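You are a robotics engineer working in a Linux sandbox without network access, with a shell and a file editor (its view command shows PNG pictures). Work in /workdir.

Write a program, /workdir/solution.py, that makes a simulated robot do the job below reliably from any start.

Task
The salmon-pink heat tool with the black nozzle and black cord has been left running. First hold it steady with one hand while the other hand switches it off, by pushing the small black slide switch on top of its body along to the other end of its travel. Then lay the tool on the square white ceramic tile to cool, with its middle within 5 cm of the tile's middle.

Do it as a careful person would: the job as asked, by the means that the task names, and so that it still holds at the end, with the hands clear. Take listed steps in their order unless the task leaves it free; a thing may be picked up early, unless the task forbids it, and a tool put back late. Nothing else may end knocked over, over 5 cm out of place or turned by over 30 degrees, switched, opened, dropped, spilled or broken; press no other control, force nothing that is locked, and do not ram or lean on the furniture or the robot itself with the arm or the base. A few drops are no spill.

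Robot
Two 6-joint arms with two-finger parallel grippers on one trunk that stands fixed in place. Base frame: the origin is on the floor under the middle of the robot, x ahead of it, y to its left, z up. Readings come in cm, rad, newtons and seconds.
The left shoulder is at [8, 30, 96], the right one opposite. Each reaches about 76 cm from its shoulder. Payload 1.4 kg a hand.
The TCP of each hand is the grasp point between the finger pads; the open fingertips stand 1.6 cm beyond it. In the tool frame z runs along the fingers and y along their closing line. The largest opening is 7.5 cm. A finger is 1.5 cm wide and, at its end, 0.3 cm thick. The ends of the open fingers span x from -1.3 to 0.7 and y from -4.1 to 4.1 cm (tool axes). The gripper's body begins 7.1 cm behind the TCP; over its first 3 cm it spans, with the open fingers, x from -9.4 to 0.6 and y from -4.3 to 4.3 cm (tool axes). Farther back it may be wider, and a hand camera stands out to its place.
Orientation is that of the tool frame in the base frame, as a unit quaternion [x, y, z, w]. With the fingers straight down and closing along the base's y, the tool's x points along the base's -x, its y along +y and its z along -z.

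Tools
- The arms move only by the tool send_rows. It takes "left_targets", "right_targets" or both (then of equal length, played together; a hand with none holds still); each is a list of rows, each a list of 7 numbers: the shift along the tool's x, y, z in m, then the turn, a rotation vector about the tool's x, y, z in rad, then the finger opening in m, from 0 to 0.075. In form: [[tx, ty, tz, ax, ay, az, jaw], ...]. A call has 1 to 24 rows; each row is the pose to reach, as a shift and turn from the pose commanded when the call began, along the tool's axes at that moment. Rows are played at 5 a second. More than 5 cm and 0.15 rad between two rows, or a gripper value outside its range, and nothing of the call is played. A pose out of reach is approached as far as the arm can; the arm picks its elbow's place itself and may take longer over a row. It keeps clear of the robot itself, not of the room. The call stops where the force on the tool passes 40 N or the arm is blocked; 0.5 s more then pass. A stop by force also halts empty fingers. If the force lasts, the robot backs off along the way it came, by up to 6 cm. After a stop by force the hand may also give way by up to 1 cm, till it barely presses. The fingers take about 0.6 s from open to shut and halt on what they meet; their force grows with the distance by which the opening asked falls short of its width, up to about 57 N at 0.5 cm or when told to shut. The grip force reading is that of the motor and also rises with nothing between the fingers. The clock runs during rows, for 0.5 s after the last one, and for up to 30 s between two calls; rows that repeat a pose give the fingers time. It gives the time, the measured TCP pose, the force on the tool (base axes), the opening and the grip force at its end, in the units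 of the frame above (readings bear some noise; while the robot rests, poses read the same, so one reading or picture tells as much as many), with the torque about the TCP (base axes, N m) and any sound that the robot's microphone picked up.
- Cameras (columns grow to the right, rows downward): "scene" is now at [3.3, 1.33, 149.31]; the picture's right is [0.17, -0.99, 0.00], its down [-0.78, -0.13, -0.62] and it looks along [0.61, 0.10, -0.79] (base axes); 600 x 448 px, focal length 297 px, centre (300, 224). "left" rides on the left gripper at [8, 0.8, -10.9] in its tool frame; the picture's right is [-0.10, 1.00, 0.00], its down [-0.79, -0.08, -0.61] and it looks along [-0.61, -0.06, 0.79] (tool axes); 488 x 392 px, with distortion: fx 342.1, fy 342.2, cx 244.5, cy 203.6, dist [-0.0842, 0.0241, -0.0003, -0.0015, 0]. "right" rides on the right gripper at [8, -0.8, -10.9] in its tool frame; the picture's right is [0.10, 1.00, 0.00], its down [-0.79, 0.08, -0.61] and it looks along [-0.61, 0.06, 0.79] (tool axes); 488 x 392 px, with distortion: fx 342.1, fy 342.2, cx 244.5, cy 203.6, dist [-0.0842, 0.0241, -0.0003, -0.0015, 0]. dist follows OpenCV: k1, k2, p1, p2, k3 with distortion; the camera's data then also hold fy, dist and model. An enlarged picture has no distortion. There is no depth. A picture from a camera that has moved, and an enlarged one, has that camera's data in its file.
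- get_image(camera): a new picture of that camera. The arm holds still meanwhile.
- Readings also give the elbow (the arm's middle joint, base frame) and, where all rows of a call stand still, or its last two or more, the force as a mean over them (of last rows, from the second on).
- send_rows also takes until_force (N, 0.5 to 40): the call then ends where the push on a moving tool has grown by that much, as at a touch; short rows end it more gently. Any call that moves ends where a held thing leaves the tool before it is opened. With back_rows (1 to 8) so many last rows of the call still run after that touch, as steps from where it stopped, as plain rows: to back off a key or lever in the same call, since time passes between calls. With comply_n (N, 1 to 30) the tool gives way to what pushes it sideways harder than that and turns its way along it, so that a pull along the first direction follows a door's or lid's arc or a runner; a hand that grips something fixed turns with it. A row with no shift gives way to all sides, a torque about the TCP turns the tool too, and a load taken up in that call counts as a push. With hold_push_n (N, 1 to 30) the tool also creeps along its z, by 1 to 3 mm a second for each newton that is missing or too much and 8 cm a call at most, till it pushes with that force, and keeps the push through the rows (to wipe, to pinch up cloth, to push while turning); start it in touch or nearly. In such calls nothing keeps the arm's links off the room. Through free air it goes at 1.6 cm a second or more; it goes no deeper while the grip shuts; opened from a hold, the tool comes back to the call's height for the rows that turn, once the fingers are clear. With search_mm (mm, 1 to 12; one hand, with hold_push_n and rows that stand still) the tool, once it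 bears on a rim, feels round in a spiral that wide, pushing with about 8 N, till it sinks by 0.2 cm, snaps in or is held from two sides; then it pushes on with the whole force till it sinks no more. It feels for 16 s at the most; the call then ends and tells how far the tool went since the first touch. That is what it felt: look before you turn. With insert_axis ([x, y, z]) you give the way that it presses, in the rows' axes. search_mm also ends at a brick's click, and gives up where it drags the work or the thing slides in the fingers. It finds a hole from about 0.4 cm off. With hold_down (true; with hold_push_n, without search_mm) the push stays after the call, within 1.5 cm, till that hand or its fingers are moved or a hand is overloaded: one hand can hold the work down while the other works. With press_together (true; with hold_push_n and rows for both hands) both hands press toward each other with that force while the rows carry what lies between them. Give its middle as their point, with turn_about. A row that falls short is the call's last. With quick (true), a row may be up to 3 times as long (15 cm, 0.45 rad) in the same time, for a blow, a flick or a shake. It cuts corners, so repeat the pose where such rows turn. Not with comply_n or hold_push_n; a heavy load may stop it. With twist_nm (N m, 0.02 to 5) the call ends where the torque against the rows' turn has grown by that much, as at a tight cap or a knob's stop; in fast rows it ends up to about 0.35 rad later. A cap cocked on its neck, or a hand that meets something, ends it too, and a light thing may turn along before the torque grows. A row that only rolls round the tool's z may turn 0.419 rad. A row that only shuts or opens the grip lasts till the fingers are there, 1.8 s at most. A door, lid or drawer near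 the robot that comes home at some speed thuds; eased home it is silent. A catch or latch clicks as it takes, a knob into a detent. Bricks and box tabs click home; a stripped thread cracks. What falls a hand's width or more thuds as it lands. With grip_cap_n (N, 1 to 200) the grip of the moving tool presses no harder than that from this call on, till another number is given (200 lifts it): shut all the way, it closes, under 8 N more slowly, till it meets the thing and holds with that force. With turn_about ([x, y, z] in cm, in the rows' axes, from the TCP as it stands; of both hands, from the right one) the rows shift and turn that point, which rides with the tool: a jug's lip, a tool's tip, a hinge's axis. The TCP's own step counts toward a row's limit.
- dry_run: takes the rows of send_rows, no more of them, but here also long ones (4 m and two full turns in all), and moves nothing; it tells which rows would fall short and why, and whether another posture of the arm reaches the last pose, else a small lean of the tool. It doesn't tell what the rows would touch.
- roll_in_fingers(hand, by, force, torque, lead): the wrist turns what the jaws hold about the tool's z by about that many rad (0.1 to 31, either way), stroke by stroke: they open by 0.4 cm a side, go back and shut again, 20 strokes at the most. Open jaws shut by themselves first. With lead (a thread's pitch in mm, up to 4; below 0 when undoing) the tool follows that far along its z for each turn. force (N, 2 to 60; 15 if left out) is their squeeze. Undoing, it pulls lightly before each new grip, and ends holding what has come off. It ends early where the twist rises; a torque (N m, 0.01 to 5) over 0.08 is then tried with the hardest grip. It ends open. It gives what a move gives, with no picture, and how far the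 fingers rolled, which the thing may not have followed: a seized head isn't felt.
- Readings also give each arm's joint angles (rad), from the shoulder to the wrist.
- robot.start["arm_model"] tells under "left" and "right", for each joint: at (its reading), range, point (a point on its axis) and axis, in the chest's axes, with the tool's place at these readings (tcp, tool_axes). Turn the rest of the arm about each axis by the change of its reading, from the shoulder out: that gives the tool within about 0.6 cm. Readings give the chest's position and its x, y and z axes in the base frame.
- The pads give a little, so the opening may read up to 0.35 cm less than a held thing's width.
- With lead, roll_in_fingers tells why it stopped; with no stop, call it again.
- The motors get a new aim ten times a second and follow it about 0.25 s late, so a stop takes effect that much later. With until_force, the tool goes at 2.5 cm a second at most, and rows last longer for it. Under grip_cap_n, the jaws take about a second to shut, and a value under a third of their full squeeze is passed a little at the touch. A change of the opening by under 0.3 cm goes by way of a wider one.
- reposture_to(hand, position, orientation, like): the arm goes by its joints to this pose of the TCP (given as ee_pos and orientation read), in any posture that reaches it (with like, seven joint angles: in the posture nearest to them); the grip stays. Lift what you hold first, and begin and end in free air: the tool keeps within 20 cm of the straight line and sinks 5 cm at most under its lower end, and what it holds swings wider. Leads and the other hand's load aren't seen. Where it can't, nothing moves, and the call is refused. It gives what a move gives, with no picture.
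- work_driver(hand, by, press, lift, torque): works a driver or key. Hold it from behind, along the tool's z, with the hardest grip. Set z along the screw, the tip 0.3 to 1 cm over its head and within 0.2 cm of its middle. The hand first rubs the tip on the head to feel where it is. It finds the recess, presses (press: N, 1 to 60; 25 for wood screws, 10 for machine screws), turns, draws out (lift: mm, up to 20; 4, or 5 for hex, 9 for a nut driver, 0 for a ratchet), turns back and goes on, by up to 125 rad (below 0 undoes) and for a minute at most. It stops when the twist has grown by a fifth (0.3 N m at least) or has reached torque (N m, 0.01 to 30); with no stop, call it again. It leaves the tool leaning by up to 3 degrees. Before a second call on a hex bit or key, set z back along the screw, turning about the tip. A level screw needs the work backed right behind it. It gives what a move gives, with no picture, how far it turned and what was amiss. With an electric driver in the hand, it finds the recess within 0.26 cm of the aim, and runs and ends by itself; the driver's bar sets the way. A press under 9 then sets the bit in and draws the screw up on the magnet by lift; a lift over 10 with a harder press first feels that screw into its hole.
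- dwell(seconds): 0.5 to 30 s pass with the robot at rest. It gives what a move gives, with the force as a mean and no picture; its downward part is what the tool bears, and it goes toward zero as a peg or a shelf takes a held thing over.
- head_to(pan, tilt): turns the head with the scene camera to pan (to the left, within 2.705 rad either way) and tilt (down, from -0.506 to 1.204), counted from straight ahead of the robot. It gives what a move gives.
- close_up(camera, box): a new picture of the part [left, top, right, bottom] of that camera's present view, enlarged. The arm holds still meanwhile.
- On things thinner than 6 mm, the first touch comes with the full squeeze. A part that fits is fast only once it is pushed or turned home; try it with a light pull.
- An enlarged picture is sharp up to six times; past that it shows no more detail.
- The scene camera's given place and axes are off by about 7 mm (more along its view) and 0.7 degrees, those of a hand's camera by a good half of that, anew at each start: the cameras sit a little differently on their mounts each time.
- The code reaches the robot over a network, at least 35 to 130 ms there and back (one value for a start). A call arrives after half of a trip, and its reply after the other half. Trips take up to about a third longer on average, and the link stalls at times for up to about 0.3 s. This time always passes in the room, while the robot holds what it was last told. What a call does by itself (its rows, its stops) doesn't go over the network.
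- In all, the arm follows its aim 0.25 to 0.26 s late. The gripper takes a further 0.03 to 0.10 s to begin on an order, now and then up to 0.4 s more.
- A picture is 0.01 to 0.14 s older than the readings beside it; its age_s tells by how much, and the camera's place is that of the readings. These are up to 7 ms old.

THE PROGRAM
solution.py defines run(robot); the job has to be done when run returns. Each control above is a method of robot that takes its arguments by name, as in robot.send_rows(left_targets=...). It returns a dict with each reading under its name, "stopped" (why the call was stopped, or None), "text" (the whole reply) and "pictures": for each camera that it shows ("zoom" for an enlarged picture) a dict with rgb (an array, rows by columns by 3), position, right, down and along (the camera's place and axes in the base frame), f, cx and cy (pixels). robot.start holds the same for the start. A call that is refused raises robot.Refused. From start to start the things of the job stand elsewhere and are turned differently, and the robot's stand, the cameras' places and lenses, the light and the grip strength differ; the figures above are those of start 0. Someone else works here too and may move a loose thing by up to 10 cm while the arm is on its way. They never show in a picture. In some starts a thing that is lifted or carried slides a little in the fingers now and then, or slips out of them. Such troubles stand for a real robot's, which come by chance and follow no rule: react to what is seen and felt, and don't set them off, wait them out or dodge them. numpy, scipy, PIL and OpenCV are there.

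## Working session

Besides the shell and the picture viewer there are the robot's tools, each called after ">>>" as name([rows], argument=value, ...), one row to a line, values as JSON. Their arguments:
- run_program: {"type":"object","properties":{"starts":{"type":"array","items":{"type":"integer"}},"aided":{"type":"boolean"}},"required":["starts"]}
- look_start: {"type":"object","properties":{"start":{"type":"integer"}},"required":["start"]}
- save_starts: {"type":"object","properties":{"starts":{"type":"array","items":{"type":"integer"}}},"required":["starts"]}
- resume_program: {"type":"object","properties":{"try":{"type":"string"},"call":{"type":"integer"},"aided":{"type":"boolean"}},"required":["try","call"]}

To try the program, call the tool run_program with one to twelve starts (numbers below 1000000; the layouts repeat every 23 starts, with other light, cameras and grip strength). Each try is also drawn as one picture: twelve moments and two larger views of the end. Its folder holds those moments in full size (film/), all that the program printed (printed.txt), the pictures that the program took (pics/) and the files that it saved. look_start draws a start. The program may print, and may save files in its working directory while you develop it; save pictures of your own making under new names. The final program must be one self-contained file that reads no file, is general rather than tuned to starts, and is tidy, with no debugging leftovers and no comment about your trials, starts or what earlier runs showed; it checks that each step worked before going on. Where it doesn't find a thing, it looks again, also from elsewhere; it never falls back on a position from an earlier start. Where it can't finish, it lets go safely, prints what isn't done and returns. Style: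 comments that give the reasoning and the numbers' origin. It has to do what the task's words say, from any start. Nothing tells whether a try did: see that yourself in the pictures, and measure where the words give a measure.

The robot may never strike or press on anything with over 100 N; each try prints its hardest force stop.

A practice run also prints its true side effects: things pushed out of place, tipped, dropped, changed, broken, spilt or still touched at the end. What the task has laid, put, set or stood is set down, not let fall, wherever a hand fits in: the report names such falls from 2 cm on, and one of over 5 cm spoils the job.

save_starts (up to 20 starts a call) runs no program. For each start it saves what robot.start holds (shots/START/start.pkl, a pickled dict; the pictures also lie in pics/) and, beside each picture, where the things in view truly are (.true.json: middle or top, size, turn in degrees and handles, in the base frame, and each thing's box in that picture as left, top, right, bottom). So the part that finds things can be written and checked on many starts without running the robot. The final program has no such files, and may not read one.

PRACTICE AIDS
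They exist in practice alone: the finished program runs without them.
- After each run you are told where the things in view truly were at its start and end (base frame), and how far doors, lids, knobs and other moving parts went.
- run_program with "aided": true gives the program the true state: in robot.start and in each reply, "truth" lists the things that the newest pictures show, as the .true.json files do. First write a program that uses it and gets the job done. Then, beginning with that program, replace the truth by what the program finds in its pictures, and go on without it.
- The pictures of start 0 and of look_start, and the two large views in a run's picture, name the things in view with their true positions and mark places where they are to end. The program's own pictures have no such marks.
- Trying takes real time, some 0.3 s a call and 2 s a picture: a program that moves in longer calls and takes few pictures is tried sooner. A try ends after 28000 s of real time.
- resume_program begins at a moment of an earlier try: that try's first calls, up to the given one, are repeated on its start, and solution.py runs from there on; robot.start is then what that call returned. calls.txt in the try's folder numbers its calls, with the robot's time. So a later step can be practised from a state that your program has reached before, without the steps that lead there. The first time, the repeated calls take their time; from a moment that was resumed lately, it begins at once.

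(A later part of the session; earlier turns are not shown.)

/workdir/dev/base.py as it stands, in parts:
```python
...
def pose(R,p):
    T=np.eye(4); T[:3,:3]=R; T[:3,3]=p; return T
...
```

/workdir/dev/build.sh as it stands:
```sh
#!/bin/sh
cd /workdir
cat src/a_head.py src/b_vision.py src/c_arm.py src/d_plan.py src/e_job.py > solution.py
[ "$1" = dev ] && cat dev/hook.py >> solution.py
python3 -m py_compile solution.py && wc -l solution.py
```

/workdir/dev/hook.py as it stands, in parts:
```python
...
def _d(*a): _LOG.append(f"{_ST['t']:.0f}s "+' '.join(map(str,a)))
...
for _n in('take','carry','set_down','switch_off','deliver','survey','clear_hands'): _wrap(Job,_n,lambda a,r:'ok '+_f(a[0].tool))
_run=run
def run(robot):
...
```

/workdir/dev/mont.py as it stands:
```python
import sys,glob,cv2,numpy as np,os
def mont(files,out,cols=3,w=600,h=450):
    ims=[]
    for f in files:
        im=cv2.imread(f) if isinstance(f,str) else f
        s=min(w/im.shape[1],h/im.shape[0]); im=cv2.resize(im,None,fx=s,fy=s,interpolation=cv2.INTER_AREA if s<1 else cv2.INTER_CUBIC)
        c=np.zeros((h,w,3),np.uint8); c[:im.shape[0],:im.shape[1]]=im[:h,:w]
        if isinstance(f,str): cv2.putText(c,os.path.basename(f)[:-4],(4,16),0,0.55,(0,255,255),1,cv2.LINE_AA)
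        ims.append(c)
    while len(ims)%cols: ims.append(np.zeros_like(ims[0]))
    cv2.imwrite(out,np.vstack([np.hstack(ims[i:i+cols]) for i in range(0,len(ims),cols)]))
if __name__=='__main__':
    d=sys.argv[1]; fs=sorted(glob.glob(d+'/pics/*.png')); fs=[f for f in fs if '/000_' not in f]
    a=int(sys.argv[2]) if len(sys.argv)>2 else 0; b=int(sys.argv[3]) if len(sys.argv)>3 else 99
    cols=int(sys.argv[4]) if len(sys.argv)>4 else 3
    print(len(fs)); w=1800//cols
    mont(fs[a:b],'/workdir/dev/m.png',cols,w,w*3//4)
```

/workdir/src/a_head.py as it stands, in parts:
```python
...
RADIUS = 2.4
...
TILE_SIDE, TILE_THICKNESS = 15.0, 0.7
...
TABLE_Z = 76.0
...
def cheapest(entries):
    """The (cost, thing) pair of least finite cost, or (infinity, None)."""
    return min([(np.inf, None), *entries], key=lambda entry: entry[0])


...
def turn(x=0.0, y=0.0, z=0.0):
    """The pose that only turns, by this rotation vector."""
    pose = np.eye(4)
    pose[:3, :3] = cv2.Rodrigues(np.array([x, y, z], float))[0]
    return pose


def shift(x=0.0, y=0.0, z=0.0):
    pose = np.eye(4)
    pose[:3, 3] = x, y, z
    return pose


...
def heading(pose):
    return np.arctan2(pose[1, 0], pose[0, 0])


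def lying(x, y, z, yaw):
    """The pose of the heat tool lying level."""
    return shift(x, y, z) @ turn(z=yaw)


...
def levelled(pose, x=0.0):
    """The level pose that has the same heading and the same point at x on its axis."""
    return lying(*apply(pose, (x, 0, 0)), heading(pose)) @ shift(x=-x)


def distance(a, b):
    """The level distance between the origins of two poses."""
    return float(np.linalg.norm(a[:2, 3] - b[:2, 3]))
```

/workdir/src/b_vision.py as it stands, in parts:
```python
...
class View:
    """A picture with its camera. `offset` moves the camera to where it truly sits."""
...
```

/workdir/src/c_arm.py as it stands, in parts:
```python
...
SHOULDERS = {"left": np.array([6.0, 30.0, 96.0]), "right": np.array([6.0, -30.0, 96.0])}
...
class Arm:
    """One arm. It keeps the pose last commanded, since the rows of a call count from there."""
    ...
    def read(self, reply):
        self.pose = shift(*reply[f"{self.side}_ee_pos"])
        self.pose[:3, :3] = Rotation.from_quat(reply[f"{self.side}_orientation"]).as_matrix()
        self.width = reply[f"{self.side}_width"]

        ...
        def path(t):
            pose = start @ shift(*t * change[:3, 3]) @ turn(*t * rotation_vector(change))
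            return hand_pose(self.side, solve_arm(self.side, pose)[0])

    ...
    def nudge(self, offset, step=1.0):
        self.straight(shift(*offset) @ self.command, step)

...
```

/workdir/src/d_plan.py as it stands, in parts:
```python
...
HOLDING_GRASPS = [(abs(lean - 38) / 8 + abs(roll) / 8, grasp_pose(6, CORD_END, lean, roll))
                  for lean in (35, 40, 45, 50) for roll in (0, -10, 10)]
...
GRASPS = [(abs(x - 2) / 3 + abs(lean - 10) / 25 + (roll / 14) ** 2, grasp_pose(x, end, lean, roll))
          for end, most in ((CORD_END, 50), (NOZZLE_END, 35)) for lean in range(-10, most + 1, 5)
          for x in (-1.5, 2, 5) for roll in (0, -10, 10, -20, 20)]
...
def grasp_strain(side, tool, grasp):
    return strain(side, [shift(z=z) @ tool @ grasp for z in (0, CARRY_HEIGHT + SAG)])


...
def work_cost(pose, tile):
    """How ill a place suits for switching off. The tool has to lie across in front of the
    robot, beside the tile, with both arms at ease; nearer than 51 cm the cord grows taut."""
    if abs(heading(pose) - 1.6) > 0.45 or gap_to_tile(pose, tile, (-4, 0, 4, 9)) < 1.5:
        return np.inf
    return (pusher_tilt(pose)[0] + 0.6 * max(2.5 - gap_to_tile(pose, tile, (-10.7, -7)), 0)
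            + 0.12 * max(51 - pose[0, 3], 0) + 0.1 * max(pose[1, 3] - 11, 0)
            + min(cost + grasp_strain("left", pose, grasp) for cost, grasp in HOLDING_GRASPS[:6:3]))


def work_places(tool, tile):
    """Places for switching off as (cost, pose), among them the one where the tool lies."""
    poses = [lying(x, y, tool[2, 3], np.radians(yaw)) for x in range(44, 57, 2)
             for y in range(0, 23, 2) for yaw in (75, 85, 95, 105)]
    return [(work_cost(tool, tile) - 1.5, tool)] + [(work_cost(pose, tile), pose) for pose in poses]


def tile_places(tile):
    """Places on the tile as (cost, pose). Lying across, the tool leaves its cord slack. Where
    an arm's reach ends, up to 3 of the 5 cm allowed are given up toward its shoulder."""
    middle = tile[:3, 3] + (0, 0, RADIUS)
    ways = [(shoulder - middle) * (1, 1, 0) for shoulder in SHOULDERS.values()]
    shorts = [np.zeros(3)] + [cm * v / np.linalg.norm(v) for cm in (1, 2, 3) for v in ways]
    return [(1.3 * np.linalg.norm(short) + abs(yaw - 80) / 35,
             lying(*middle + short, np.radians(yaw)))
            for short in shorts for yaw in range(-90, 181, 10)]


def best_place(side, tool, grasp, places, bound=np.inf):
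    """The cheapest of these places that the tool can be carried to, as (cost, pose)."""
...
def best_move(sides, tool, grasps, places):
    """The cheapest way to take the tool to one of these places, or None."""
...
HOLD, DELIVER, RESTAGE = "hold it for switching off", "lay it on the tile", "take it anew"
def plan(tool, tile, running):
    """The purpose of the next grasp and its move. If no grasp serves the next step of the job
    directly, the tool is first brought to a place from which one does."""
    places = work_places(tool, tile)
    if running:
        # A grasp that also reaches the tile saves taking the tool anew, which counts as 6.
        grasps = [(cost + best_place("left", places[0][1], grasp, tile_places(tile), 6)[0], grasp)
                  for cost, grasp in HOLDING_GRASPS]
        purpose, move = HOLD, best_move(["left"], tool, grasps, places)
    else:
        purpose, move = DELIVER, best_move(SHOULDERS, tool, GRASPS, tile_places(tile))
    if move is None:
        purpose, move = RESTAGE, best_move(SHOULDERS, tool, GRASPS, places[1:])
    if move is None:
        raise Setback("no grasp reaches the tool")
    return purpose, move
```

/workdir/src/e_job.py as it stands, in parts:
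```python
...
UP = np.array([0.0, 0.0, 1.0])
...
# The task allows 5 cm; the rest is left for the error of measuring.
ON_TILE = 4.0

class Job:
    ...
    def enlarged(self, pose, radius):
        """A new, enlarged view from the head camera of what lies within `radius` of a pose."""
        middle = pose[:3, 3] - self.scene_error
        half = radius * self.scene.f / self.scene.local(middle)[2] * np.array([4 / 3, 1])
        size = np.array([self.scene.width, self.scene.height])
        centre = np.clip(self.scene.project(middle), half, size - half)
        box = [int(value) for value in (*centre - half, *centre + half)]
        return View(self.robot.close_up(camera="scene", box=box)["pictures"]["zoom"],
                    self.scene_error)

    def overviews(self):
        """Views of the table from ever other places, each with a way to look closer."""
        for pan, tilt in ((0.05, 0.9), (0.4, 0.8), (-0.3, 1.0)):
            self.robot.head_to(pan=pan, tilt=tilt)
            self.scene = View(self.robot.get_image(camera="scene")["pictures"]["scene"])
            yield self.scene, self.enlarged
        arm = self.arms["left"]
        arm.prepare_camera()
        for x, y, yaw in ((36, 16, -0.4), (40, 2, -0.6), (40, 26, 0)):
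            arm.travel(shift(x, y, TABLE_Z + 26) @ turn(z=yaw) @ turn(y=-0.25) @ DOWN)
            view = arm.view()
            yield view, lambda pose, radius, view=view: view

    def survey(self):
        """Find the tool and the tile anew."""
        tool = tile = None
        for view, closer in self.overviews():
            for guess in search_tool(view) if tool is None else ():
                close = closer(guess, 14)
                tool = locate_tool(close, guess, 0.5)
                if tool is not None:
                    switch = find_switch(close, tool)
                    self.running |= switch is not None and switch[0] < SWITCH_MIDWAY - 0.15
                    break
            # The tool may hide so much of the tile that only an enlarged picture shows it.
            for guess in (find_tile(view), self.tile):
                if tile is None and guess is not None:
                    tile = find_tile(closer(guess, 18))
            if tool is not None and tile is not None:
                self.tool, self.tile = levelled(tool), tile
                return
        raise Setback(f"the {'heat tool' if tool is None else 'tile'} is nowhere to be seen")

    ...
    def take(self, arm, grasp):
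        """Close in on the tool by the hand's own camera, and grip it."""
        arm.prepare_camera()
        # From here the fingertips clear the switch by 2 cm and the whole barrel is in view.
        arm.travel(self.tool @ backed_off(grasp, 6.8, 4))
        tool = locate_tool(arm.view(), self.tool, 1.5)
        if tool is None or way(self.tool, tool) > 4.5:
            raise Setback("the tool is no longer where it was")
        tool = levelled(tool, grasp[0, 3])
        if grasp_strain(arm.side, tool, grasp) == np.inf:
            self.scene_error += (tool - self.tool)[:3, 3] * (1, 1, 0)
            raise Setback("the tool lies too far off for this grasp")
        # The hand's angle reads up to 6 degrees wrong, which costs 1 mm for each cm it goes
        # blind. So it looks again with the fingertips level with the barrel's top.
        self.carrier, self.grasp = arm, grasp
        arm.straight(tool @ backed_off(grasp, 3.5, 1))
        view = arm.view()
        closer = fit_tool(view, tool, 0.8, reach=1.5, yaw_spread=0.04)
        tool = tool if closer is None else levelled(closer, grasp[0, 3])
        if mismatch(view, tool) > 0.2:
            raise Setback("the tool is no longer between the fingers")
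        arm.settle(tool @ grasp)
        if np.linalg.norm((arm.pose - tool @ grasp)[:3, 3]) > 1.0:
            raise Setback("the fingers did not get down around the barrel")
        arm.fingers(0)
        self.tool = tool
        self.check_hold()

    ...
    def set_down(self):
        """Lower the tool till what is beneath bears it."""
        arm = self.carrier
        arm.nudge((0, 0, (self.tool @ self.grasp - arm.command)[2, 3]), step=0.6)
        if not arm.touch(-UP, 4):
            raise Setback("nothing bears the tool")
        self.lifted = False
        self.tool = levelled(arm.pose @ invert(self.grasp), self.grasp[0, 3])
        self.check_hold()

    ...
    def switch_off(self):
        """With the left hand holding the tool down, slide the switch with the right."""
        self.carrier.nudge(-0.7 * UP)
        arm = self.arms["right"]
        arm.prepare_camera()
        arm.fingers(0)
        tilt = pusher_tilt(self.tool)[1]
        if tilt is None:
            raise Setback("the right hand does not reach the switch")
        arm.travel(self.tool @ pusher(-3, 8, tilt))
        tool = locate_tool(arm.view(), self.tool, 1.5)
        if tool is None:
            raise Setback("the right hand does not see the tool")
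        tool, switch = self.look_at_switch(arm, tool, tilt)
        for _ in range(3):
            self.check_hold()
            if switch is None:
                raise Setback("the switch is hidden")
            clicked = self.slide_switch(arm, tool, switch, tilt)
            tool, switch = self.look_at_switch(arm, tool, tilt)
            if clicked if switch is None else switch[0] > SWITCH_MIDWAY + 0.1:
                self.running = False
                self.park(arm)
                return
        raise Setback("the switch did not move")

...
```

>>> run_program(starts=[17,1], aided=true)

```text
start 17: the program ran to its end; ended at 94 s after 69 calls; force stops 0; side effects: none; picture: runs/007_start17/film.png
truly, at the start (base frame, cm): craft heat tool middle [54.0, 11.8, 78.4], turned 83.0 degrees; heat tool switch middle [54.1, 12.7, 81.2], slid to 0.9 (shut 0.0, open 0.9); drying tile top [44.8, -16.8, 76.7], turned -155.0 degrees; ceramic drying tile middle [44.8, -16.8, 76.3], turned -155.0 degrees; printed box card middle [54.3, 33.0, 76.2], turned -108.0 degrees; pale paper offcut middle [58.2, 28.8, 76.0], its own corners [[58.1, 30.7, 76.0], [57.3, 27.6, 76.0], [58.4, 27.2, 76.0], [58.9, 29.8, 76.0]], 100% lying open; kraft paper offcut middle [59.0, 29.0, 76.0], its own corners [[58.3, 30.8, 76.0], [57.9, 27.5, 76.0], [59.8, 27.1, 76.0], [60.0, 30.6, 76.0]], 100% lying open; white paper sliver middle [59.4, 31.0, 76.2], its own corners [[58.6, 31.5, 76.2], [58.4, 31.2, 76.2], [60.2, 30.5, 76.2], [60.3, 31.0, 76.2]], 100% lying open; kraft paper offcut middle [59.4, 32.5, 76.2], its own corners [[58.5, 33.3, 76.2], [58.7, 32.5, 76.2], [60.2, 31.1, 76.2], [60.2, 32.9, 76.2]], 100% lying open; dyed paper strip middle [63.7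, 39.5, 76.6], its own corners [[60.4, 37.6, 77.0], [61.4, 36.1, 77.3], [67.1, 41.6, 76.3], [67.1, 41.6, 76.3]], 100% lying open; red painted card middle [67.7, 31.7, 77.0], turned -4.0 degrees; wide paper strip middle [66.8, 40.2, 76.2], its own corners [[58.6, 43.1, 76.2], [58.1, 40.0, 76.2], [75.3, 37.4, 76.2], [75.2, 40.4, 76.2]], 100% lying open; dyed paper sheet middle [69.4, 27.3, 76.9], its own corners [[63.8, 28.5, 76.6], [65.5, 23.4, 76.0], [75.0, 26.1, 77.2], [73.1, 31.0, 77.9]], 100% lying open; dyed paper strip middle [67.2, 41.7, 76.3], its own corners [[69.0, 45.0, 76.2], [64.1, 39.5, 76.6], [65.3, 38.3, 76.6], [70.4, 44.0, 76.2]], 100% lying open; dyed paper strip middle [69.6, 42.0, 76.2], its own corners [[71.8, 46.1, 76.2], [66.1, 38.9, 76.2], [67.6, 37.8, 76.2], [73.0, 45.2, 76.2]], 100% lying open; fineliner cap middle [72.6, 36.5, 76.6], turned -49.0 degrees
truly, at the end (base frame, cm): craft heat tool middle [43.9, -15.5, 79.2], turned 81.0 degrees; heat tool switch middle [44.2, -13.7, 81.9], slid to 0.0 (shut 0.0, open 0.9); drying tile top [44.8, -16.8, 76.7], turned -155.0 degrees; ceramic drying tile middle [44.8, -16.8, 76.3], turned -155.0 degrees; printed box card middle [54.3, 33.0, 76.2], turned -108.0 degrees; kraft paper offcut middle [59.1, 28.9, 76.0], its own corners [[58.1, 30.5, 76.0], [58.3, 27.2, 76.0], [60.2, 27.2, 76.0], [59.8, 30.7, 76.0]], 100% lying open; dyed paper strip middle [63.7, 39.5, 76.5], its own corners [[60.4, 37.6, 76.7], [61.4, 36.1, 76.8], [67.1, 41.6, 76.3], [67.1, 41.6, 76.3]], 100% lying open; dyed paper strip middle [65.8, 42.2, 76.3], its own corners [[60.5, 40.7, 76.2], [61.1, 39.5, 76.4], [71.0, 43.5, 76.4], [70.7, 45.1, 76.3]], 100% lying open; glue bottle middle [66.6, 48.5, 78.1], turned 143.0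 degrees; grey craft mat middle [65.0, 55.0, 76.1], turned -90.0 degrees; wide paper strip middle [66.8, 40.2, 76.2], its own corners [[58.6, 43.1, 76.2], [58.1, 40.0, 76.2], [75.3, 37.4, 76.2], [75.2, 40.4, 76.2]], 100% lying open; dyed paper strip middle [67.2, 41.7, 76.3], its own corners [[69.0, 45.0, 76.2], [64.1, 39.5, 76.6], [65.3, 38.3, 76.6], [70.4, 44.0, 76.2]], 100% lying open; bread tile middle [63.8, 60.8, 76.2], turned -91.0 degrees; inner tile left flap middle [63.9, 64.3, 76.3], turned to 16.2 degrees (shut 180.0, open 0.0); red painted card middle [67.7, 31.7, 77.0], turned -4.0 degrees; dyed paper strip middle [69.6, 42.0, 76.2], its own corners [[71.8, 46.1, 76.2], [66.1, 38.9, 76.2], [67.6, 37.8, 76.2], [73.0, 45.2, 76.2]], 100% lying open
truly, parts that move: heat tool switch slides from 0 (shut) to 9 (open) mm: 9 at the start, -0 to 9 on the way, 0 at the end; inner tile bottom flap turns from 180 (shut) to 0 (open) degrees: 12.2 at the start, 12.2 to 12.2 on the way, 12.2 at the end; inner tile right flap turns from 180 (shut) to 0 (open) degrees: 28.1 at the start, 28.1 to 28.1 on the way, 28.1 at the end; inner tile left flap turns from 180 (shut) to 0 (open) degrees: 16.2 at the start, 16.2 to 16.2 on the way, 16.2 at the end
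The left hand takes the tool to hold it for switching off.
Done: the heat tool is off and lies on the tile.

start 1: the program ran to its end; ended at 154 s after 106 calls; force stops 0; side effects: none; picture: runs/007_start1/film.png
truly, at the start (base frame, cm): craft heat tool middle [54.2, 18.4, 78.4], turned 35.0 degrees; drying tile top [69.3, -4.4, 76.7], turned 93.0 degrees; printed box card middle [59.3, 38.0, 76.2], turned -108.0 degrees; pale paper offcut middle [63.2, 33.8, 76.0], its own corners [[63.2, 35.7, 76.0], [62.3, 32.6, 76.0], [63.3, 32.2, 76.0], [63.9, 34.8, 76.0]], 100% lying open; kraft paper offcut middle [64.0, 34.0, 76.0], its own corners [[63.4, 35.8, 76.0], [62.9, 32.5, 76.0], [64.8, 32.1, 76.0], [65.1, 35.6, 76.0]], 100% lying open; white paper sliver middle [64.4, 36.1, 76.2], its own corners [[63.7, 36.5, 76.3], [63.4, 36.2, 76.3], [65.2, 35.5, 76.2], [65.3, 36.0, 76.2]], 100% lying open; kraft paper offcut middle [64.4, 37.5, 76.2], its own corners [[63.5, 38.3, 76.2], [63.7, 37.5, 76.2], [65.2, 36.1, 76.2], [65.2, 37.9, 76.2]], 100% lying open; red painted card middle [72.7, 36.7, 77.0], turned -4.0 degrees; dyed paper sheet middle [74.4, 32.3, 77.0], its own corners [[68.9, 33.5, 76.5], [70.5, 28.4, 76.5], [80.0, 31.2, 77.6], [78.2, 36.1, 77.5]], 100% lying open; ceramic drying tile middle [69.3, -4.4, 76.3], turned 93.0 degrees; red tape runner middle [81.9, 32.0, 76.6], turned -90.0 degrees; grey craft mat middle [70.0, 60.0, 76.1], turned -90.0 degrees
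truly, at the end (base frame, cm): craft heat tool middle [64.7, -3.2, 79.1], turned 114.0 degrees; heat tool switch middle [64.0, -1.6, 81.9], slid to 0.0 (shut 0.0, open 0.9); printed box card middle [59.3, 38.0, 76.2], turned -108.0 degrees; dyed paper strip middle [68.9, 44.4, 76.5], its own corners [[65.6, 42.4, 76.7], [66.6, 40.9, 76.9], [72.3, 46.5, 76.2], [72.3, 46.5, 76.2]], 100% lying open; dyed paper strip middle [70.9, 47.1, 76.3], its own corners [[65.6, 45.4, 76.2], [66.2, 44.2, 76.3], [76.1, 48.5, 76.4], [75.7, 50.1, 76.3]], 100% lying open
truly, parts that move: heat tool switch slides from 0 (shut) to 9 (open) mm: 9 at the start, -0 to 9 on the way, 0 at the end; inner tile bottom flap turns from 180 (shut) to 0 (open) degrees: 12.1 at the start, 12.1 to 12.1 on the way, 12.1 at the end
The left hand takes the tool to take it anew.
The left hand takes the tool to hold it for switching off.
Setback: the tool lies too far off for this grasp.
The left hand takes the tool to hold it for switching off.
Done: the heat tool is off and lies on the tile.
```

```bash
cd /workdir && cat runs/007_start1/debug.txt | cut -c1-170
```

```text
0s mount_error [ 0.3   0.04 -0.08]
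0s mount_error [ 0.06 -0.2  -0.24]
6s clear_hands ok None
7s pic 6 ['scene']  T[54.2, 18.4, 78.4] y35.0 t0
7s pic 7 ['zoom']  T[54.2, 18.4, 78.4] y35.0 t0 sw0.9
7s locate_tool (52.9,19.2,78.3 y35 t-0) mm0.014
7s find_switch (0.96, 1)
7s find_tile (68.2,-3.0,76.7 y-87 t0)
7s pic 8 ['zoom']  T[54.2, 18.4, 78.4] y35.0 t0
7s find_tile (67.7,-3.3,76.7 y-87 t0)
7s survey ok (52.9,19.2,78.3 y35 t0)
7s plan ('take it anew', 'left', array([2. , 0. , 0.2]), array([ 0.17,  0.  , -0.98]), '(50.0,10.0,78.3 y75 t0)')
7s pic 9 ['left']  T[54.2, 18.4, 78.4] y35.0 t0
7s mount_error [ 0.25  0.08 -0.02]
14s pic 12 ['left']  T[54.2, 18.4, 78.4] y35.0 t0 sw0.9
14s locate_tool (53.9,18.4,77.8 y33 t-1) mm0.010
16s straight left at[54.6 18.9 81.9] err[-0.1 -0.1  0.4] w7.5
16s pic 14 ['left']  T[54.2, 18.4, 78.4] y35.0 t0 sw0.9
18s straight left at[55.7 19.7 78.6] err[-0.  -0.2  0.5] w7.5
19s straight left at[56.1 19.9 78.4] err[ 0.2 -0.1  0.7] w7.5
20s straight left at[55.7 20.  77.7] err[0.2 0.  0.3] w7.5
21s straight left at[55.5 19.9 77.7] err[-0.1  0.  -0.1] w7.5
22s take ok (54.1,18.8,77.9 y33 t0)
24s straight left at[55.  20.  80.5] err[-0.8  0.2 -2.1] w4.77
26s straight left at[52.8 16.3 81.4] err[-0.4  0.3 -1.6] w4.77
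29s straight left at[50.2 12.2 81.5] err[-0.3  0.2 -1.5] w4.77
29s carry ok (50.0,10.0,78.3 y75 t0)
31s straight left at[50.4 12.  78.6] err[-0.1  0.1  0.1] w4.77
32s straight left at[50.4 12.1 78. ] err[-0.1  0.1 -0.1] w4.77
33s straight left at[50.4 12.1 77.9] err[-0.1  0.1  0.4] w4.77
33s set_down ok (49.9,10.1,77.7 y75 t0)
34s straight left at[50.4 12.1 78. ] err[0. 0. 0.] w4.77
38s straight left at[50.  11.5 84.5] err[-0.1  0.4 -1. ] w7.47
43s clear_hands ok (49.9,10.1,77.7 y75 t0)
44s pic 32 ['scene']  T[50.1, 10.1, 78.5] y62.0 t2 sw0.9
44s pic 33 ['zoom']  T[50.1, 10.1, 78.5] y62.0 t2 sw0.9
44s locate_tool (49.1,10.9,78.3 y62 t-0) mm0.017
44s find_switch (1.0, 2)
44s find_tile (68.2,-3.0,76.7 y-87 t0)
44s pic 34 ['zoom']  T[50.1, 10.1, 78.5] y62.0 t2 sw0.9
44s find_tile (67.7,-3.3,76.7 y-87 t0)
44s survey ok (49.1,10.9,78.3 y62 t0)
44s plan ('hold it for switching off', 'left', array([6. , 0. , 0.2]), array([-0.57,  0.  , -0.82]), '(50.0,10.0,78.3 y75 t0)')
54s pic 38 ['left']  T[50.1, 10.1, 78.5] y62.0 t2 sw0.9
54s locate_tool (50.0,9.6,78.7 y61 t-2) mm0.021
54s take SETBACK the tool lies too far off for this grasp
64s clear_hands ok (49.1,10.9,78.3 y62 t0)
64s pic 43 ['scene']  T[50.1, 10.1, 78.5] y62.0 t2 sw0.9
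64s pic 44 ['zoom']  T[50.1, 10.1, 78.5] y62.0 t2 sw0.9
64s locate_tool (50.1,9.6,78.2 y63 t0) mm0.017
64s find_switch (0.96, 2)
64s find_tile (68.2,-3.0,76.7 y-87 t0)
64s pic 45 ['zoom']  T[50.1, 10.1, 78.5] y62.0 t2 sw0.9
64s find_tile (68.8,-4.4,76.7 y-87 t0)
64s survey ok (50.1,9.6,78.2 y63 t0)
64s plan ('hold it for switching off', 'left', array([6. , 0.1, 0.5]), array([-0.57, -0.14, -0.81]), '(50.0,10.0,78.2 y75 t0)')
75s pic 49 ['left']  T[50.1, 10.1, 78.5] y62.0 t2 sw0.9
75s locate_tool (49.8,9.6,78.6 y61 t-2) mm0.015
77s straight left at[52.8 16.3 82.7] err[0.1 0.2 0.3] w7.47
77s pic 51 ['left']  T[50.1, 10.1, 78.5] y62.0 t2 sw0.9
79s straight left at[53.1 15.2 79.6] err[0.4 0.3 0.7] w7.47
80s straight left at[52.8 14.8 78.8] err[0.4 0.2 0.6] w7.47
81s take ok (49.9,9.7,78.4 y61 t0)
83s straight left at[52.1 15.3 81.1] err[-0.7  0.4 -2.2] w4.9
85s straight left at[51. 16. 82.] err[-0.5  0.2 -1.5] w4.9
85s carry ok (50.0,10.0,78.2 y75 t0)
87s straight left at[51.4 16.  78.7] err[-0.1  0.2 -0. ] w4.9
88s straight left at[51.5 15.9 78.6] err[0.1 0.1 0.5] w4.9
88s set_down ok (50.0,10.1,78.1 y74 t0)
89s straight left at[51.7 15.9 78.6] err[0.3 0.1 1.1] w4.9
92s pic 61 ['right']  T[50.2, 10.4, 78.5] y76.0 t2 sw0.9
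92s mount_error [ 0.07 -0.19 -0.27]
98s pic 65 ['right']  T[50.2, 10.4, 78.5] y76.0 t1 sw0.9
98s locate_tool (50.3,10.9,78.8 y80 t1) mm0.012
100s straight right at[49.6  7.8 85.4] err[ 0.3 -0.2  0.5] w0.0
100s pic 67 ['right']  T[50.3, 10.4, 78.5] y76.0 t1 sw0.9
100s locate_tool (50.2,10.9,78.8 y80 t1) mm0.011
100s find_switch (1.0, -1)
102s straight right at[49.3  8.6 84.3] err[-0.1 -0.3  0.3] w0.0
102s straight right at[49.4  8.9 84.1] err[-0.  -0.3  0.4] w0.0
104s straight right at[49.7  9.2 82.6] err[ 0.2 -0.   0.9] w0.0
105s straight right at[49.9  9.3 82.6] err[0.4 0.1 1.4] w0.0
106s straight right at[49.9  9.4 82.6] err[ 0.6 -0.2  1.4] w0.0
107s straight right at[49.8  9.6 82.6] err[ 0.7 -0.5  1.5] w0.0
108s straight right at[49.8 10.  82.6] err[ 0.8 -0.5  1.5] w0.0
109s straight right at[49.8 10.2 82.6] err[ 0.8 -0.7  1.4] w0.0
110s straight right at[49.9 10.4 82.6] err[ 1.  -0.9  1.5] w0.0
111s straight right at[49.9 10.8 82.6] err[ 1.1 -1.   1.5] w0.0
112s 78 send_rows None ['heard: click']
112s straight right at[49.6 11.5 82.6] err[ 0.9 -0.7  1.5] w0.0
113s straight right at[49.7 11.6 82.6] err[ 0.8 -0.9  1.5] w0.0
115s straight right at[49.3 11.  84.2] err[-0.2 -0.2 -1.5] w0.0
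116s straight right at[49.2  7.9 84. ] err[-0.2 -0.  -1. ] w0.0
116s pic 82 ['right']  T[50.6, 10.9, 78.4] y76.0 t1 sw-0.0
116s locate_tool (50.8,11.3,78.9 y80 t2) mm0.010
116s find_switch (2.12, -3)
125s switch_off ok (50.0,10.1,78.1 y74 t0)
125s pic 87 ['zoom']  T[50.6, 10.9, 78.4] y76.0 t1 sw-0.0
125s find_tile (68.8,-4.4,76.7 y-87 t0)
127s straight left at[50.8 16.3 81.4] err[-0.7  0.4 -1.7] w4.9
129s straight left at[53.2 13.5 82.1] err[-1.   0.7 -1.3] w4.9
131s straight left at[55.7 10.1 82.2] err[-1.   0.7 -1.1] w4.9
133s straight left at[58.4  6.5 82. ] err[-1.   0.9 -1.3] w4.9
135s straight left at[61.5  2.1 82.8] err[-0.7  0.6 -0.9] w4.9
135s carry ok (66.1,-3.0,79.1 y130 t0)
135s pic 93 ['zoom']  T[64.8, -2.1, 82.6] y131.0 t4 sw-0.0
135s find_tile None
138s straight left at[61.6  2.  79.2] err[-0.6  0.5 -0.4] w4.9
139s straight left at[61.7  2.  79.2] err[-0.5  0.4  0.1] w4.9
139s set_down ok (65.6,-2.6,78.7 y130 t0)
139s deliver ok (65.6,-2.6,78.7 y130 t0)
140s straight left at[61.8  2.  79.2] err[0.1 0.  0. ] w4.9
144s straight left at[60.   2.2 85.2] err[-0.1  0.3 -1.4] w7.5
151s clear_hands ok (65.6,-2.6,78.7 y130 t0)
152s pic 103 ['scene']  T[64.7, -3.2, 79.1] y114.0 t0 sw0.0
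152s pic 104 ['zoom']  T[64.7, -3.2, 79.1] y114.0 t0 sw0.0
152s locate_tool (65.2,-3.5,78.3 y114 t-0) mm0.012
152s find_switch (1.84, 1)
152s find_tile (30.5,43.0,76.7 y0 t0)
152s pic 105 ['zoom']  T[64.7, -3.2, 79.1] y114.0 t0 sw0.0
152s find_tile None
152s pic 106 ['zoom']  T[64.7, -3.2, 79.1] y114.0 t0 sw0.0
152s find_tile (68.8,-4.4,76.7 y-87 t0)
152s survey ok (65.2,-3.5,78.3 y114 t0)
```

View /workdir/runs/007_start1/film.png

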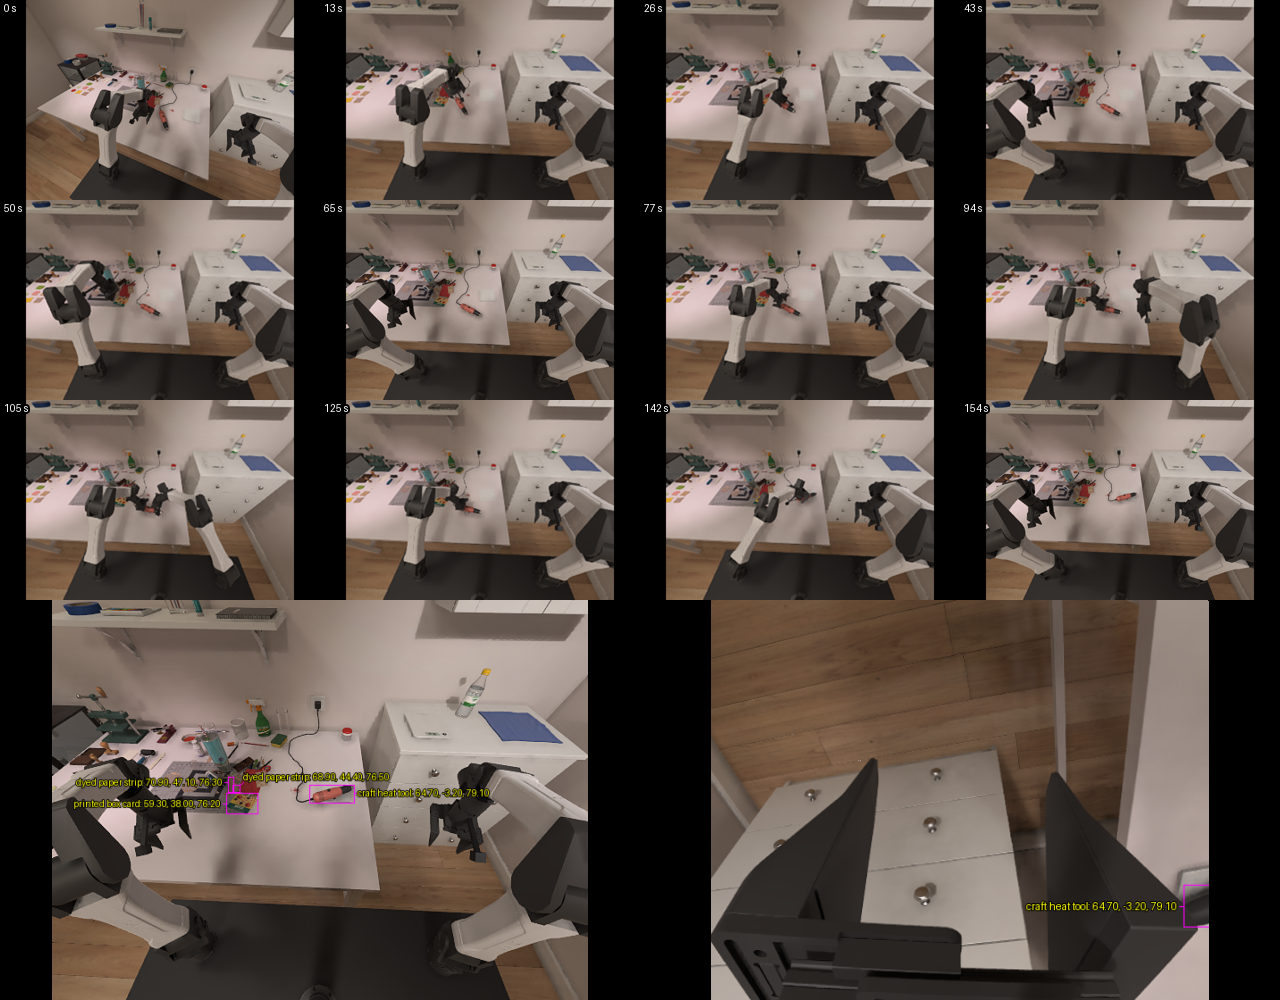

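```bash
cd /workdir && ls runs/007_start1/pics/*.png | xargs -n1 basename | tr '\n' ' '; python3 - <<'EOF'
import sys; sys.path.insert(0,'dev')
from mont import mont
import glob
fs=sorted(glob.glob('runs/007_start1/pics/*.png'))
mont([fs[i] for i in (6,7,8,9,10,14,15,20,21,22,23,24,25,26,27,29) if i<len(fs)],'dev/m.png',4,480,360)
EOF
```

```text
000_left.png 000_right.png 000_scene.png 007_scene.png 008_zoom.png 009_zoom.png 010_left.png 014_left.png 016_left.png 039_scene.png 040_zoom.png 041_zoom.png 046_left.png 053_scene.png 054_zoom.png 055_zoom.png 060_left.png 063_left.png 075_right.png 080_right.png 083_right.png 100_right.png 107_zoom.png 114_zoom.png 126_scene.png 127_zoom.png 128_zoom.png 129_zoom.png 
```

View /workdir/dev/m.png

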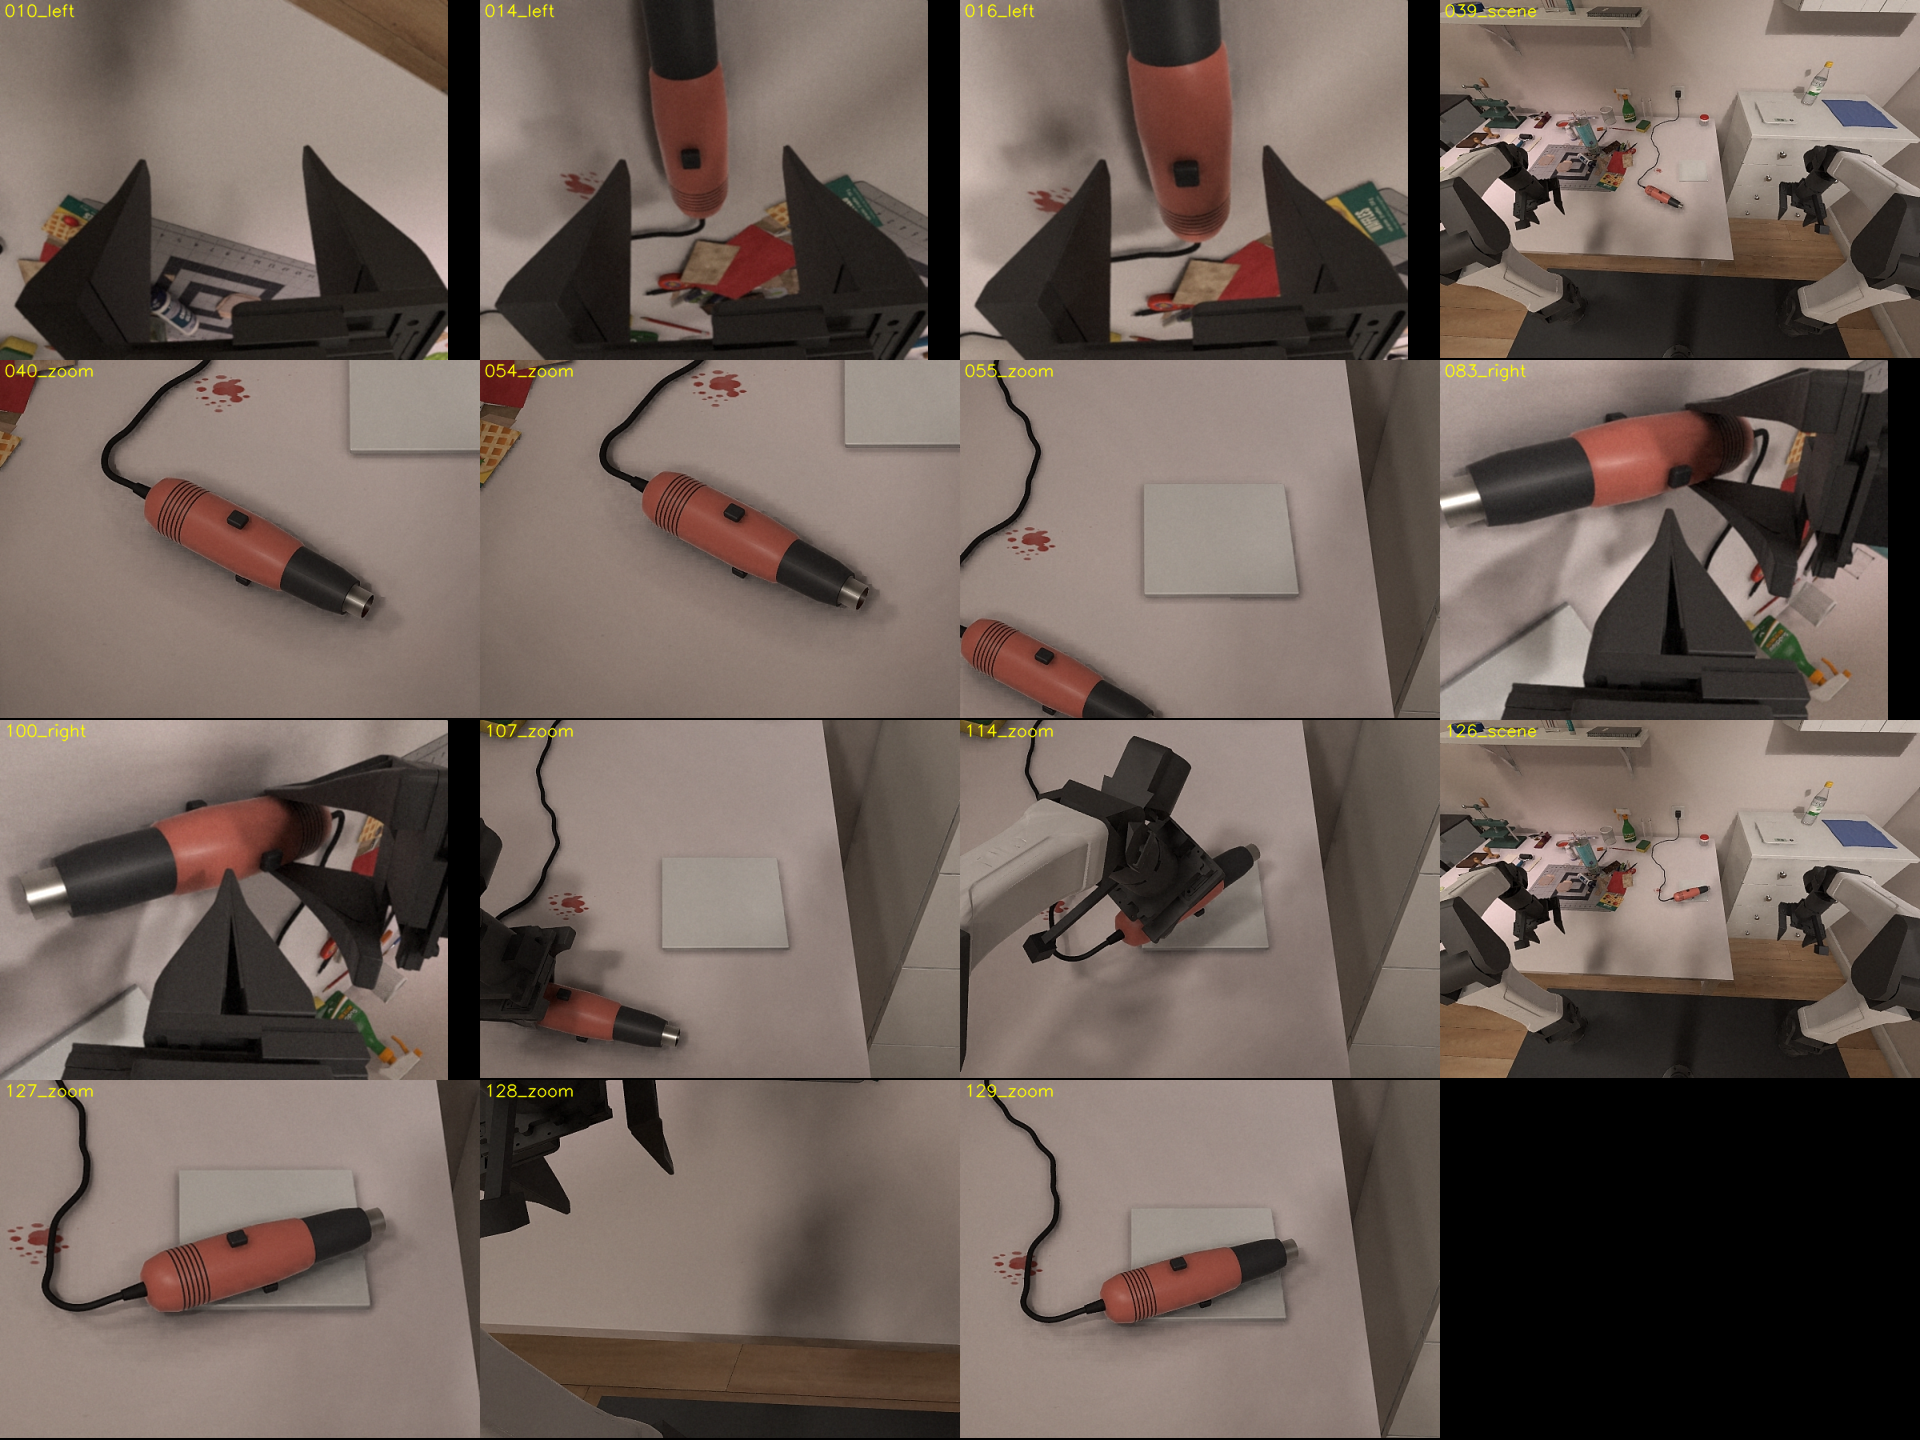

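```bash
cd /workdir && python3 - <<'EOF'
s=open('src/d_plan.py').read()
s=s.replace('''            + 0.12 * max(51 - pose[0, 3], 0) + 0.1 * max(pose[1, 3] - 11, 0)
            + min(cost + grasp_strain("left", pose, grasp) for cost, grasp in HOLDING_GRASPS[:6:3]))
''','''            + 0.12 * max(51 - pose[0, 3], 0) + 0.1 * max(pose[1, 3] - 11, 0))


def regrasp_cost(pose):
    """How ill a place suits for taking the tool by its rear. Once let go, the tool may swing
    on its foot by about 15 degrees, its cord's end toward the wall."""
    swung = pose @ turn(z=-0.26)
    return min(cost + min(grasp_strain("left", swung, grasp), 6) + grasp_strain("left", pose, grasp)
               for cost, grasp in HOLDING_GRASPS)
''')
s=s.replace('''        purpose, move = RESTAGE, best_move(SHOULDERS, tool, GRASPS, places[1:])''','''        places = [(cost + regrasp_cost(pose), pose) for cost, pose in places[1:] if cost < np.inf]
        purpose, move = RESTAGE, best_move(SHOULDERS, tool, GRASPS, places)''')
s=s.replace("up to 3 of the 5 cm allowed","up to 2 of the 5 cm allowed").replace("for cm in (1, 2, 3) for v","for cm in (1, 2) for v").replace("(1.3 * np.linalg.norm(short)","(1.5 * np.linalg.norm(short)")
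s=s.replace('''        grasps = [(cost + best_place("left", places[0][1], grasp, tile_places(tile), 6)[0], grasp)
''','''        ready = cheapest(places)[1]
        grasps = [(cost + best_place("left", ready, grasp, tile_places(tile), 6)[0], grasp)
''')
s=s.replace('''    places = work_places(tool, tile)
    if running:''','''    places = work_places(tool, tile)
    if running:''')
s=s.replace('''        ready = cheapest(places)[1]
        grasps = [(cost + best_place("left", ready, grasp, tile_places(tile), 6)[0], grasp)
''','''        grasps = [(cost + best_place("left", tool, grasp, tile_places(tile), 6)[0], grasp)
''')
open('src/d_plan.py','w').write(s)

s=open('src/e_job.py').read()
s=s.replace("ON_TILE = 4.0","ON_TILE = 3.5")
s=s.replace('''                if tool is not None:
                    switch''','''                if tool is not None:
                    eye = close.origin
                    switch''')
s=s.replace('''                self.tool, self.tile = levelled(tool), tile
                return
''','''                # The height of what the tool lies on fixes its distance better than its size.
                rest = TABLE_Z + RADIUS + TILE_THICKNESS * (distance(tool, tile) < TILE_SIDE / 2)
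                ray = tool[:3, 3] - eye
                self.tool = lying(*eye + ray * (rest - eye[2]) / ray[2], heading(tool))
                self.tile = tile
                return
''')
s=s.replace('''        tool = levelled(tool, grasp[0, 3])
        if grasp_strain(arm.side, tool, grasp) == np.inf:
            self.scene_error += (tool - self.tool)[:3, 3] * (1, 1, 0)
            raise''','''        tool = levelled(tool, grasp[0, 3])
        # Up to about 2.5 cm, the difference is the head camera's error, which the tile shares.
        if distance(tool, self.tool) < 2.5:
            error = (tool - self.tool)[:3, 3] * (1, 1, 0)
            self.scene_error += error
            self.tile = shift(*error) @ self.tile
        if grasp_strain(arm.side, tool, grasp) == np.inf:
            raise''')
s=s.replace('''            self.scene = View(self.robot.get_image(camera="scene")["pictures"]["scene"])
''','''            picture = self.robot.get_image(camera="scene")["pictures"]["scene"]
            self.scene = View(picture, self.scene_error)
''')
s=s.replace('''        middle = pose[:3, 3] - self.scene_error
''','''        middle = pose[:3, 3]
''')
s=s.replace('''        arm.nudge((0, 0, (self.tool @ self.grasp - arm.command)[2, 3]), step=0.6)
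''','''        goal = self.tool @ self.grasp
        # Half of the level miss goes with the sag, once the table takes the weight.
        arm.nudge((*(goal - arm.pose)[:2, 3] / 2, (goal - arm.command)[2, 3]), step=0.6)
''')
s=s.replace("self.carrier.nudge(-0.7 * UP)","self.carrier.nudge(-1.2 * UP)")
open('src/e_job.py','w').write(s)

s=open('dev/hook.py').read()
s=s.replace("_run=run","""def _peek(arm,tag):
    if 'truth' in arm.robot.start:
        _d('peek',tag); arm.robot.close_up(camera='scene',box=[200,130,400,280])
_fing=Arm.fingers
def _fingers(s,o):
    held=s.jaw==0 and s.width>2
    if held: _peek(s,'before open')
    _fing(s,o)
    if held: _peek(s,'after open')
Arm.fingers=_fingers
_run=run""")
open('dev/hook.py','w').write(s)
EOF
cd dev && python3 tp.py | cut -c1-200 && ./build.sh dev
```

```text
(array([ 0.52424424,  0.19467376,  1.48938538,  1.21753351, -0.        ,
       -0.02424424]), np.float64(3.9808310725925886)) 1.1102230246251565e-16
(array([-0.22301302,  0.15315298,  1.53847241,  1.20996726, -0.        ,
        0.02301302]), np.float64(4.075409192381111)) 1.1102230246251565e-16
0 (64,15,82) tile(62,-9,38) | take l[C x2 l15 r-20] s1.2 ->(48,10,85) | hold l[C x6 l40 r-0] s0.0 ->(48,10,85) t-5 gap6 =>(62,-9,140) off0 s0.0 1.0
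1 (54,18,35) tile(69,-4,93) | take l[N x2 l15 r0] s0.0 ->(46,4,75) | hold l[C x6 l50 r-0] s0.0 ->(46,4,75) t-5 gap15 =>(69,-4,150) off0 s0.0 1.2
2 (55,9,0) tile(54,-9,72) | take l[N x2 l25 r0] s0.0 ->(46,8,75) | hold l[C x6 l40 r-0] s0.0 ->(46,8,75) t-5 gap3 =>(54,-9,100) off0 s0.0 0.8
3 (56,14,-1) tile(64,-12,-32) | take l[N x2 l20 r-10] s0.0 ->(46,6,75) | hold l[C x6 l50 r-0] s0.0 ->(46,6,75) t-5 gap12 =>(64,-12,130) off0 s0.3 1.2
4 (52,17,-160) tile(45,-7,-16) | hold l[C x6 l35 r-0] s0.0 ->(46,16,75) t-5 gap2 =>(45,-7,80) off0 s0.0 0.2
5 (58,20,-1) tile(49,-7,172) | take l[N x2 l20 r-10] s0.0 ->(44,16,85) | hold l[C x6 l40 r-0] s0.0 ->(44,16,85) t-5 gap1 =>(49,-7,80) off0 s0.0 0.7
6 (66,14,122) tile(68,-9,-147) | hold l[C x6 l50 r-0] s0.0 ->(52,2,85) t-5 gap4 =>(68,-9,140) off0 s1.4 0.3
7 (60,16,49) tile(59,-10,111) | take l[N x2 l5 r-20] s0.1 ->(48,10,85) | hold l[C x6 l40 r-0] s0.0 ->(48,10,85) t-5 gap3 =>(59,-10,120) off0 s0.0 1.0
8 (57,8,77) tile(52,-16,-123) | hold l[C x6 l40 r-10] s1.7 ->(50,10,75) t-5 gap3 =>(52,-16,90) off0 s0.0 0.3
9 (60,17,31) tile(48,-11,-120) | take l[N x2 l15 r-20] s0.0 ->(46,14,85) | hold l[C x6 l40 r-0] s0.0 ->(46,14,85) t-10 gap2 =>(48,-11,90) off0 s0.0 0.9
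10 (45,1,-95) tile(59,-15,168) | take l[N x2 l10 r0] s0.1 ->(48,10,85) | hold l[C x6 l45 r-0] s0.0 ->(48,10,85) t-5 gap6 =>(59,-15,130) off0 s0.0 1.1
11 (62,10,131) tile(58,-13,-112) | hold l[C x6 l40 r-0] s0.0 ->(50,10,75) t-5 gap5 =>(58,-13,130) off0 s0.0 0.2
12 (57,24,-18) tile(68,-3,-13) | take l[N x2 l20 r0] s0.0 ->(46,6,75) | hold l[C x6 l50 r-0] s0.0 ->(46,6,75) t-5 gap14 =>(68,-3,130) off0 s0.0 1.1
13 (63,8,-178) tile(49,-15,176) | hold l[C x6 l40 r-0] s0.0 ->(50,10,75) t-5 gap4 =>(49,-15,90) off0 s0.3 0.2
14 (46,15,166) tile(52,-9,166) | hold l[C x6 l40 r-0] s0.0 ->(44,10,75) t-5 gap3 =>(52,-9,90) off0 s0.0 0.2
15 (53,14,-173) tile(68,-8,-170) | hold l[C x6 l50 r-0] s0.0 ->(52,2,85) t-5 gap5 =>(68,-8,150) off0 s0.2 0.3
16 (56,25,-45) tile(67,4,149) | take l[N x2 l20 r0] s0.0 ->(46,6,75) | hold l[C x6 l40 r-0] s0.0 ->(46,6,75) t-5 gap10 =>(67,4,140) off0 s0.0 1.0
17 (54,12,83) tile(45,-17,-155) | hold l[C x6 l40 r-0] s0.0 ->(50,10,75) t-5 gap4 =>(45,-17,90) off0 s0.0 0.2
18 (53,21,-178) tile(57,-13,-81) | hold l[C x6 l40 r-0] s0.0 ->(50,10,75) t-5 gap4 =>(57,-13,120) off0 s0.0 0.3
19 (61,16,-79) tile(57,-8,141) | take l[N x2 l25 r10] s2.3 ->(44,14,85) | hold l[C x6 l40 r-0] s0.0 ->(44,14,85) t-5 gap8 =>(57,-8,110) off0 s0.0 1.1
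20 (55,15,58) tile(57,-15,92) | take l[C x2 l10 r-10] s0.0 ->(48,10,85) | hold l[C x6 l40 r-0] s0.0 ->(48,10,85) t-5 gap5 =>(57,-15,130) off0 s0.0 1.1
21 (55,15,32) tile(52,-12,128) | take l[N x2 l10 r-10] s0.0 ->(46,12,85) | hold l[C x6 l40 r-0] s0.0 ->(46,12,85) t-5 gap4 =>(52,-12,100) off0 s0.0 0.9
22 (64,14,141) tile(48,-10,169) | hold l[C x6 l40 r-0] s0.0 ->(46,14,75) t-5 gap2 =>(48,-10,80) off0 s0.0 0.2
1126 solution.py
```

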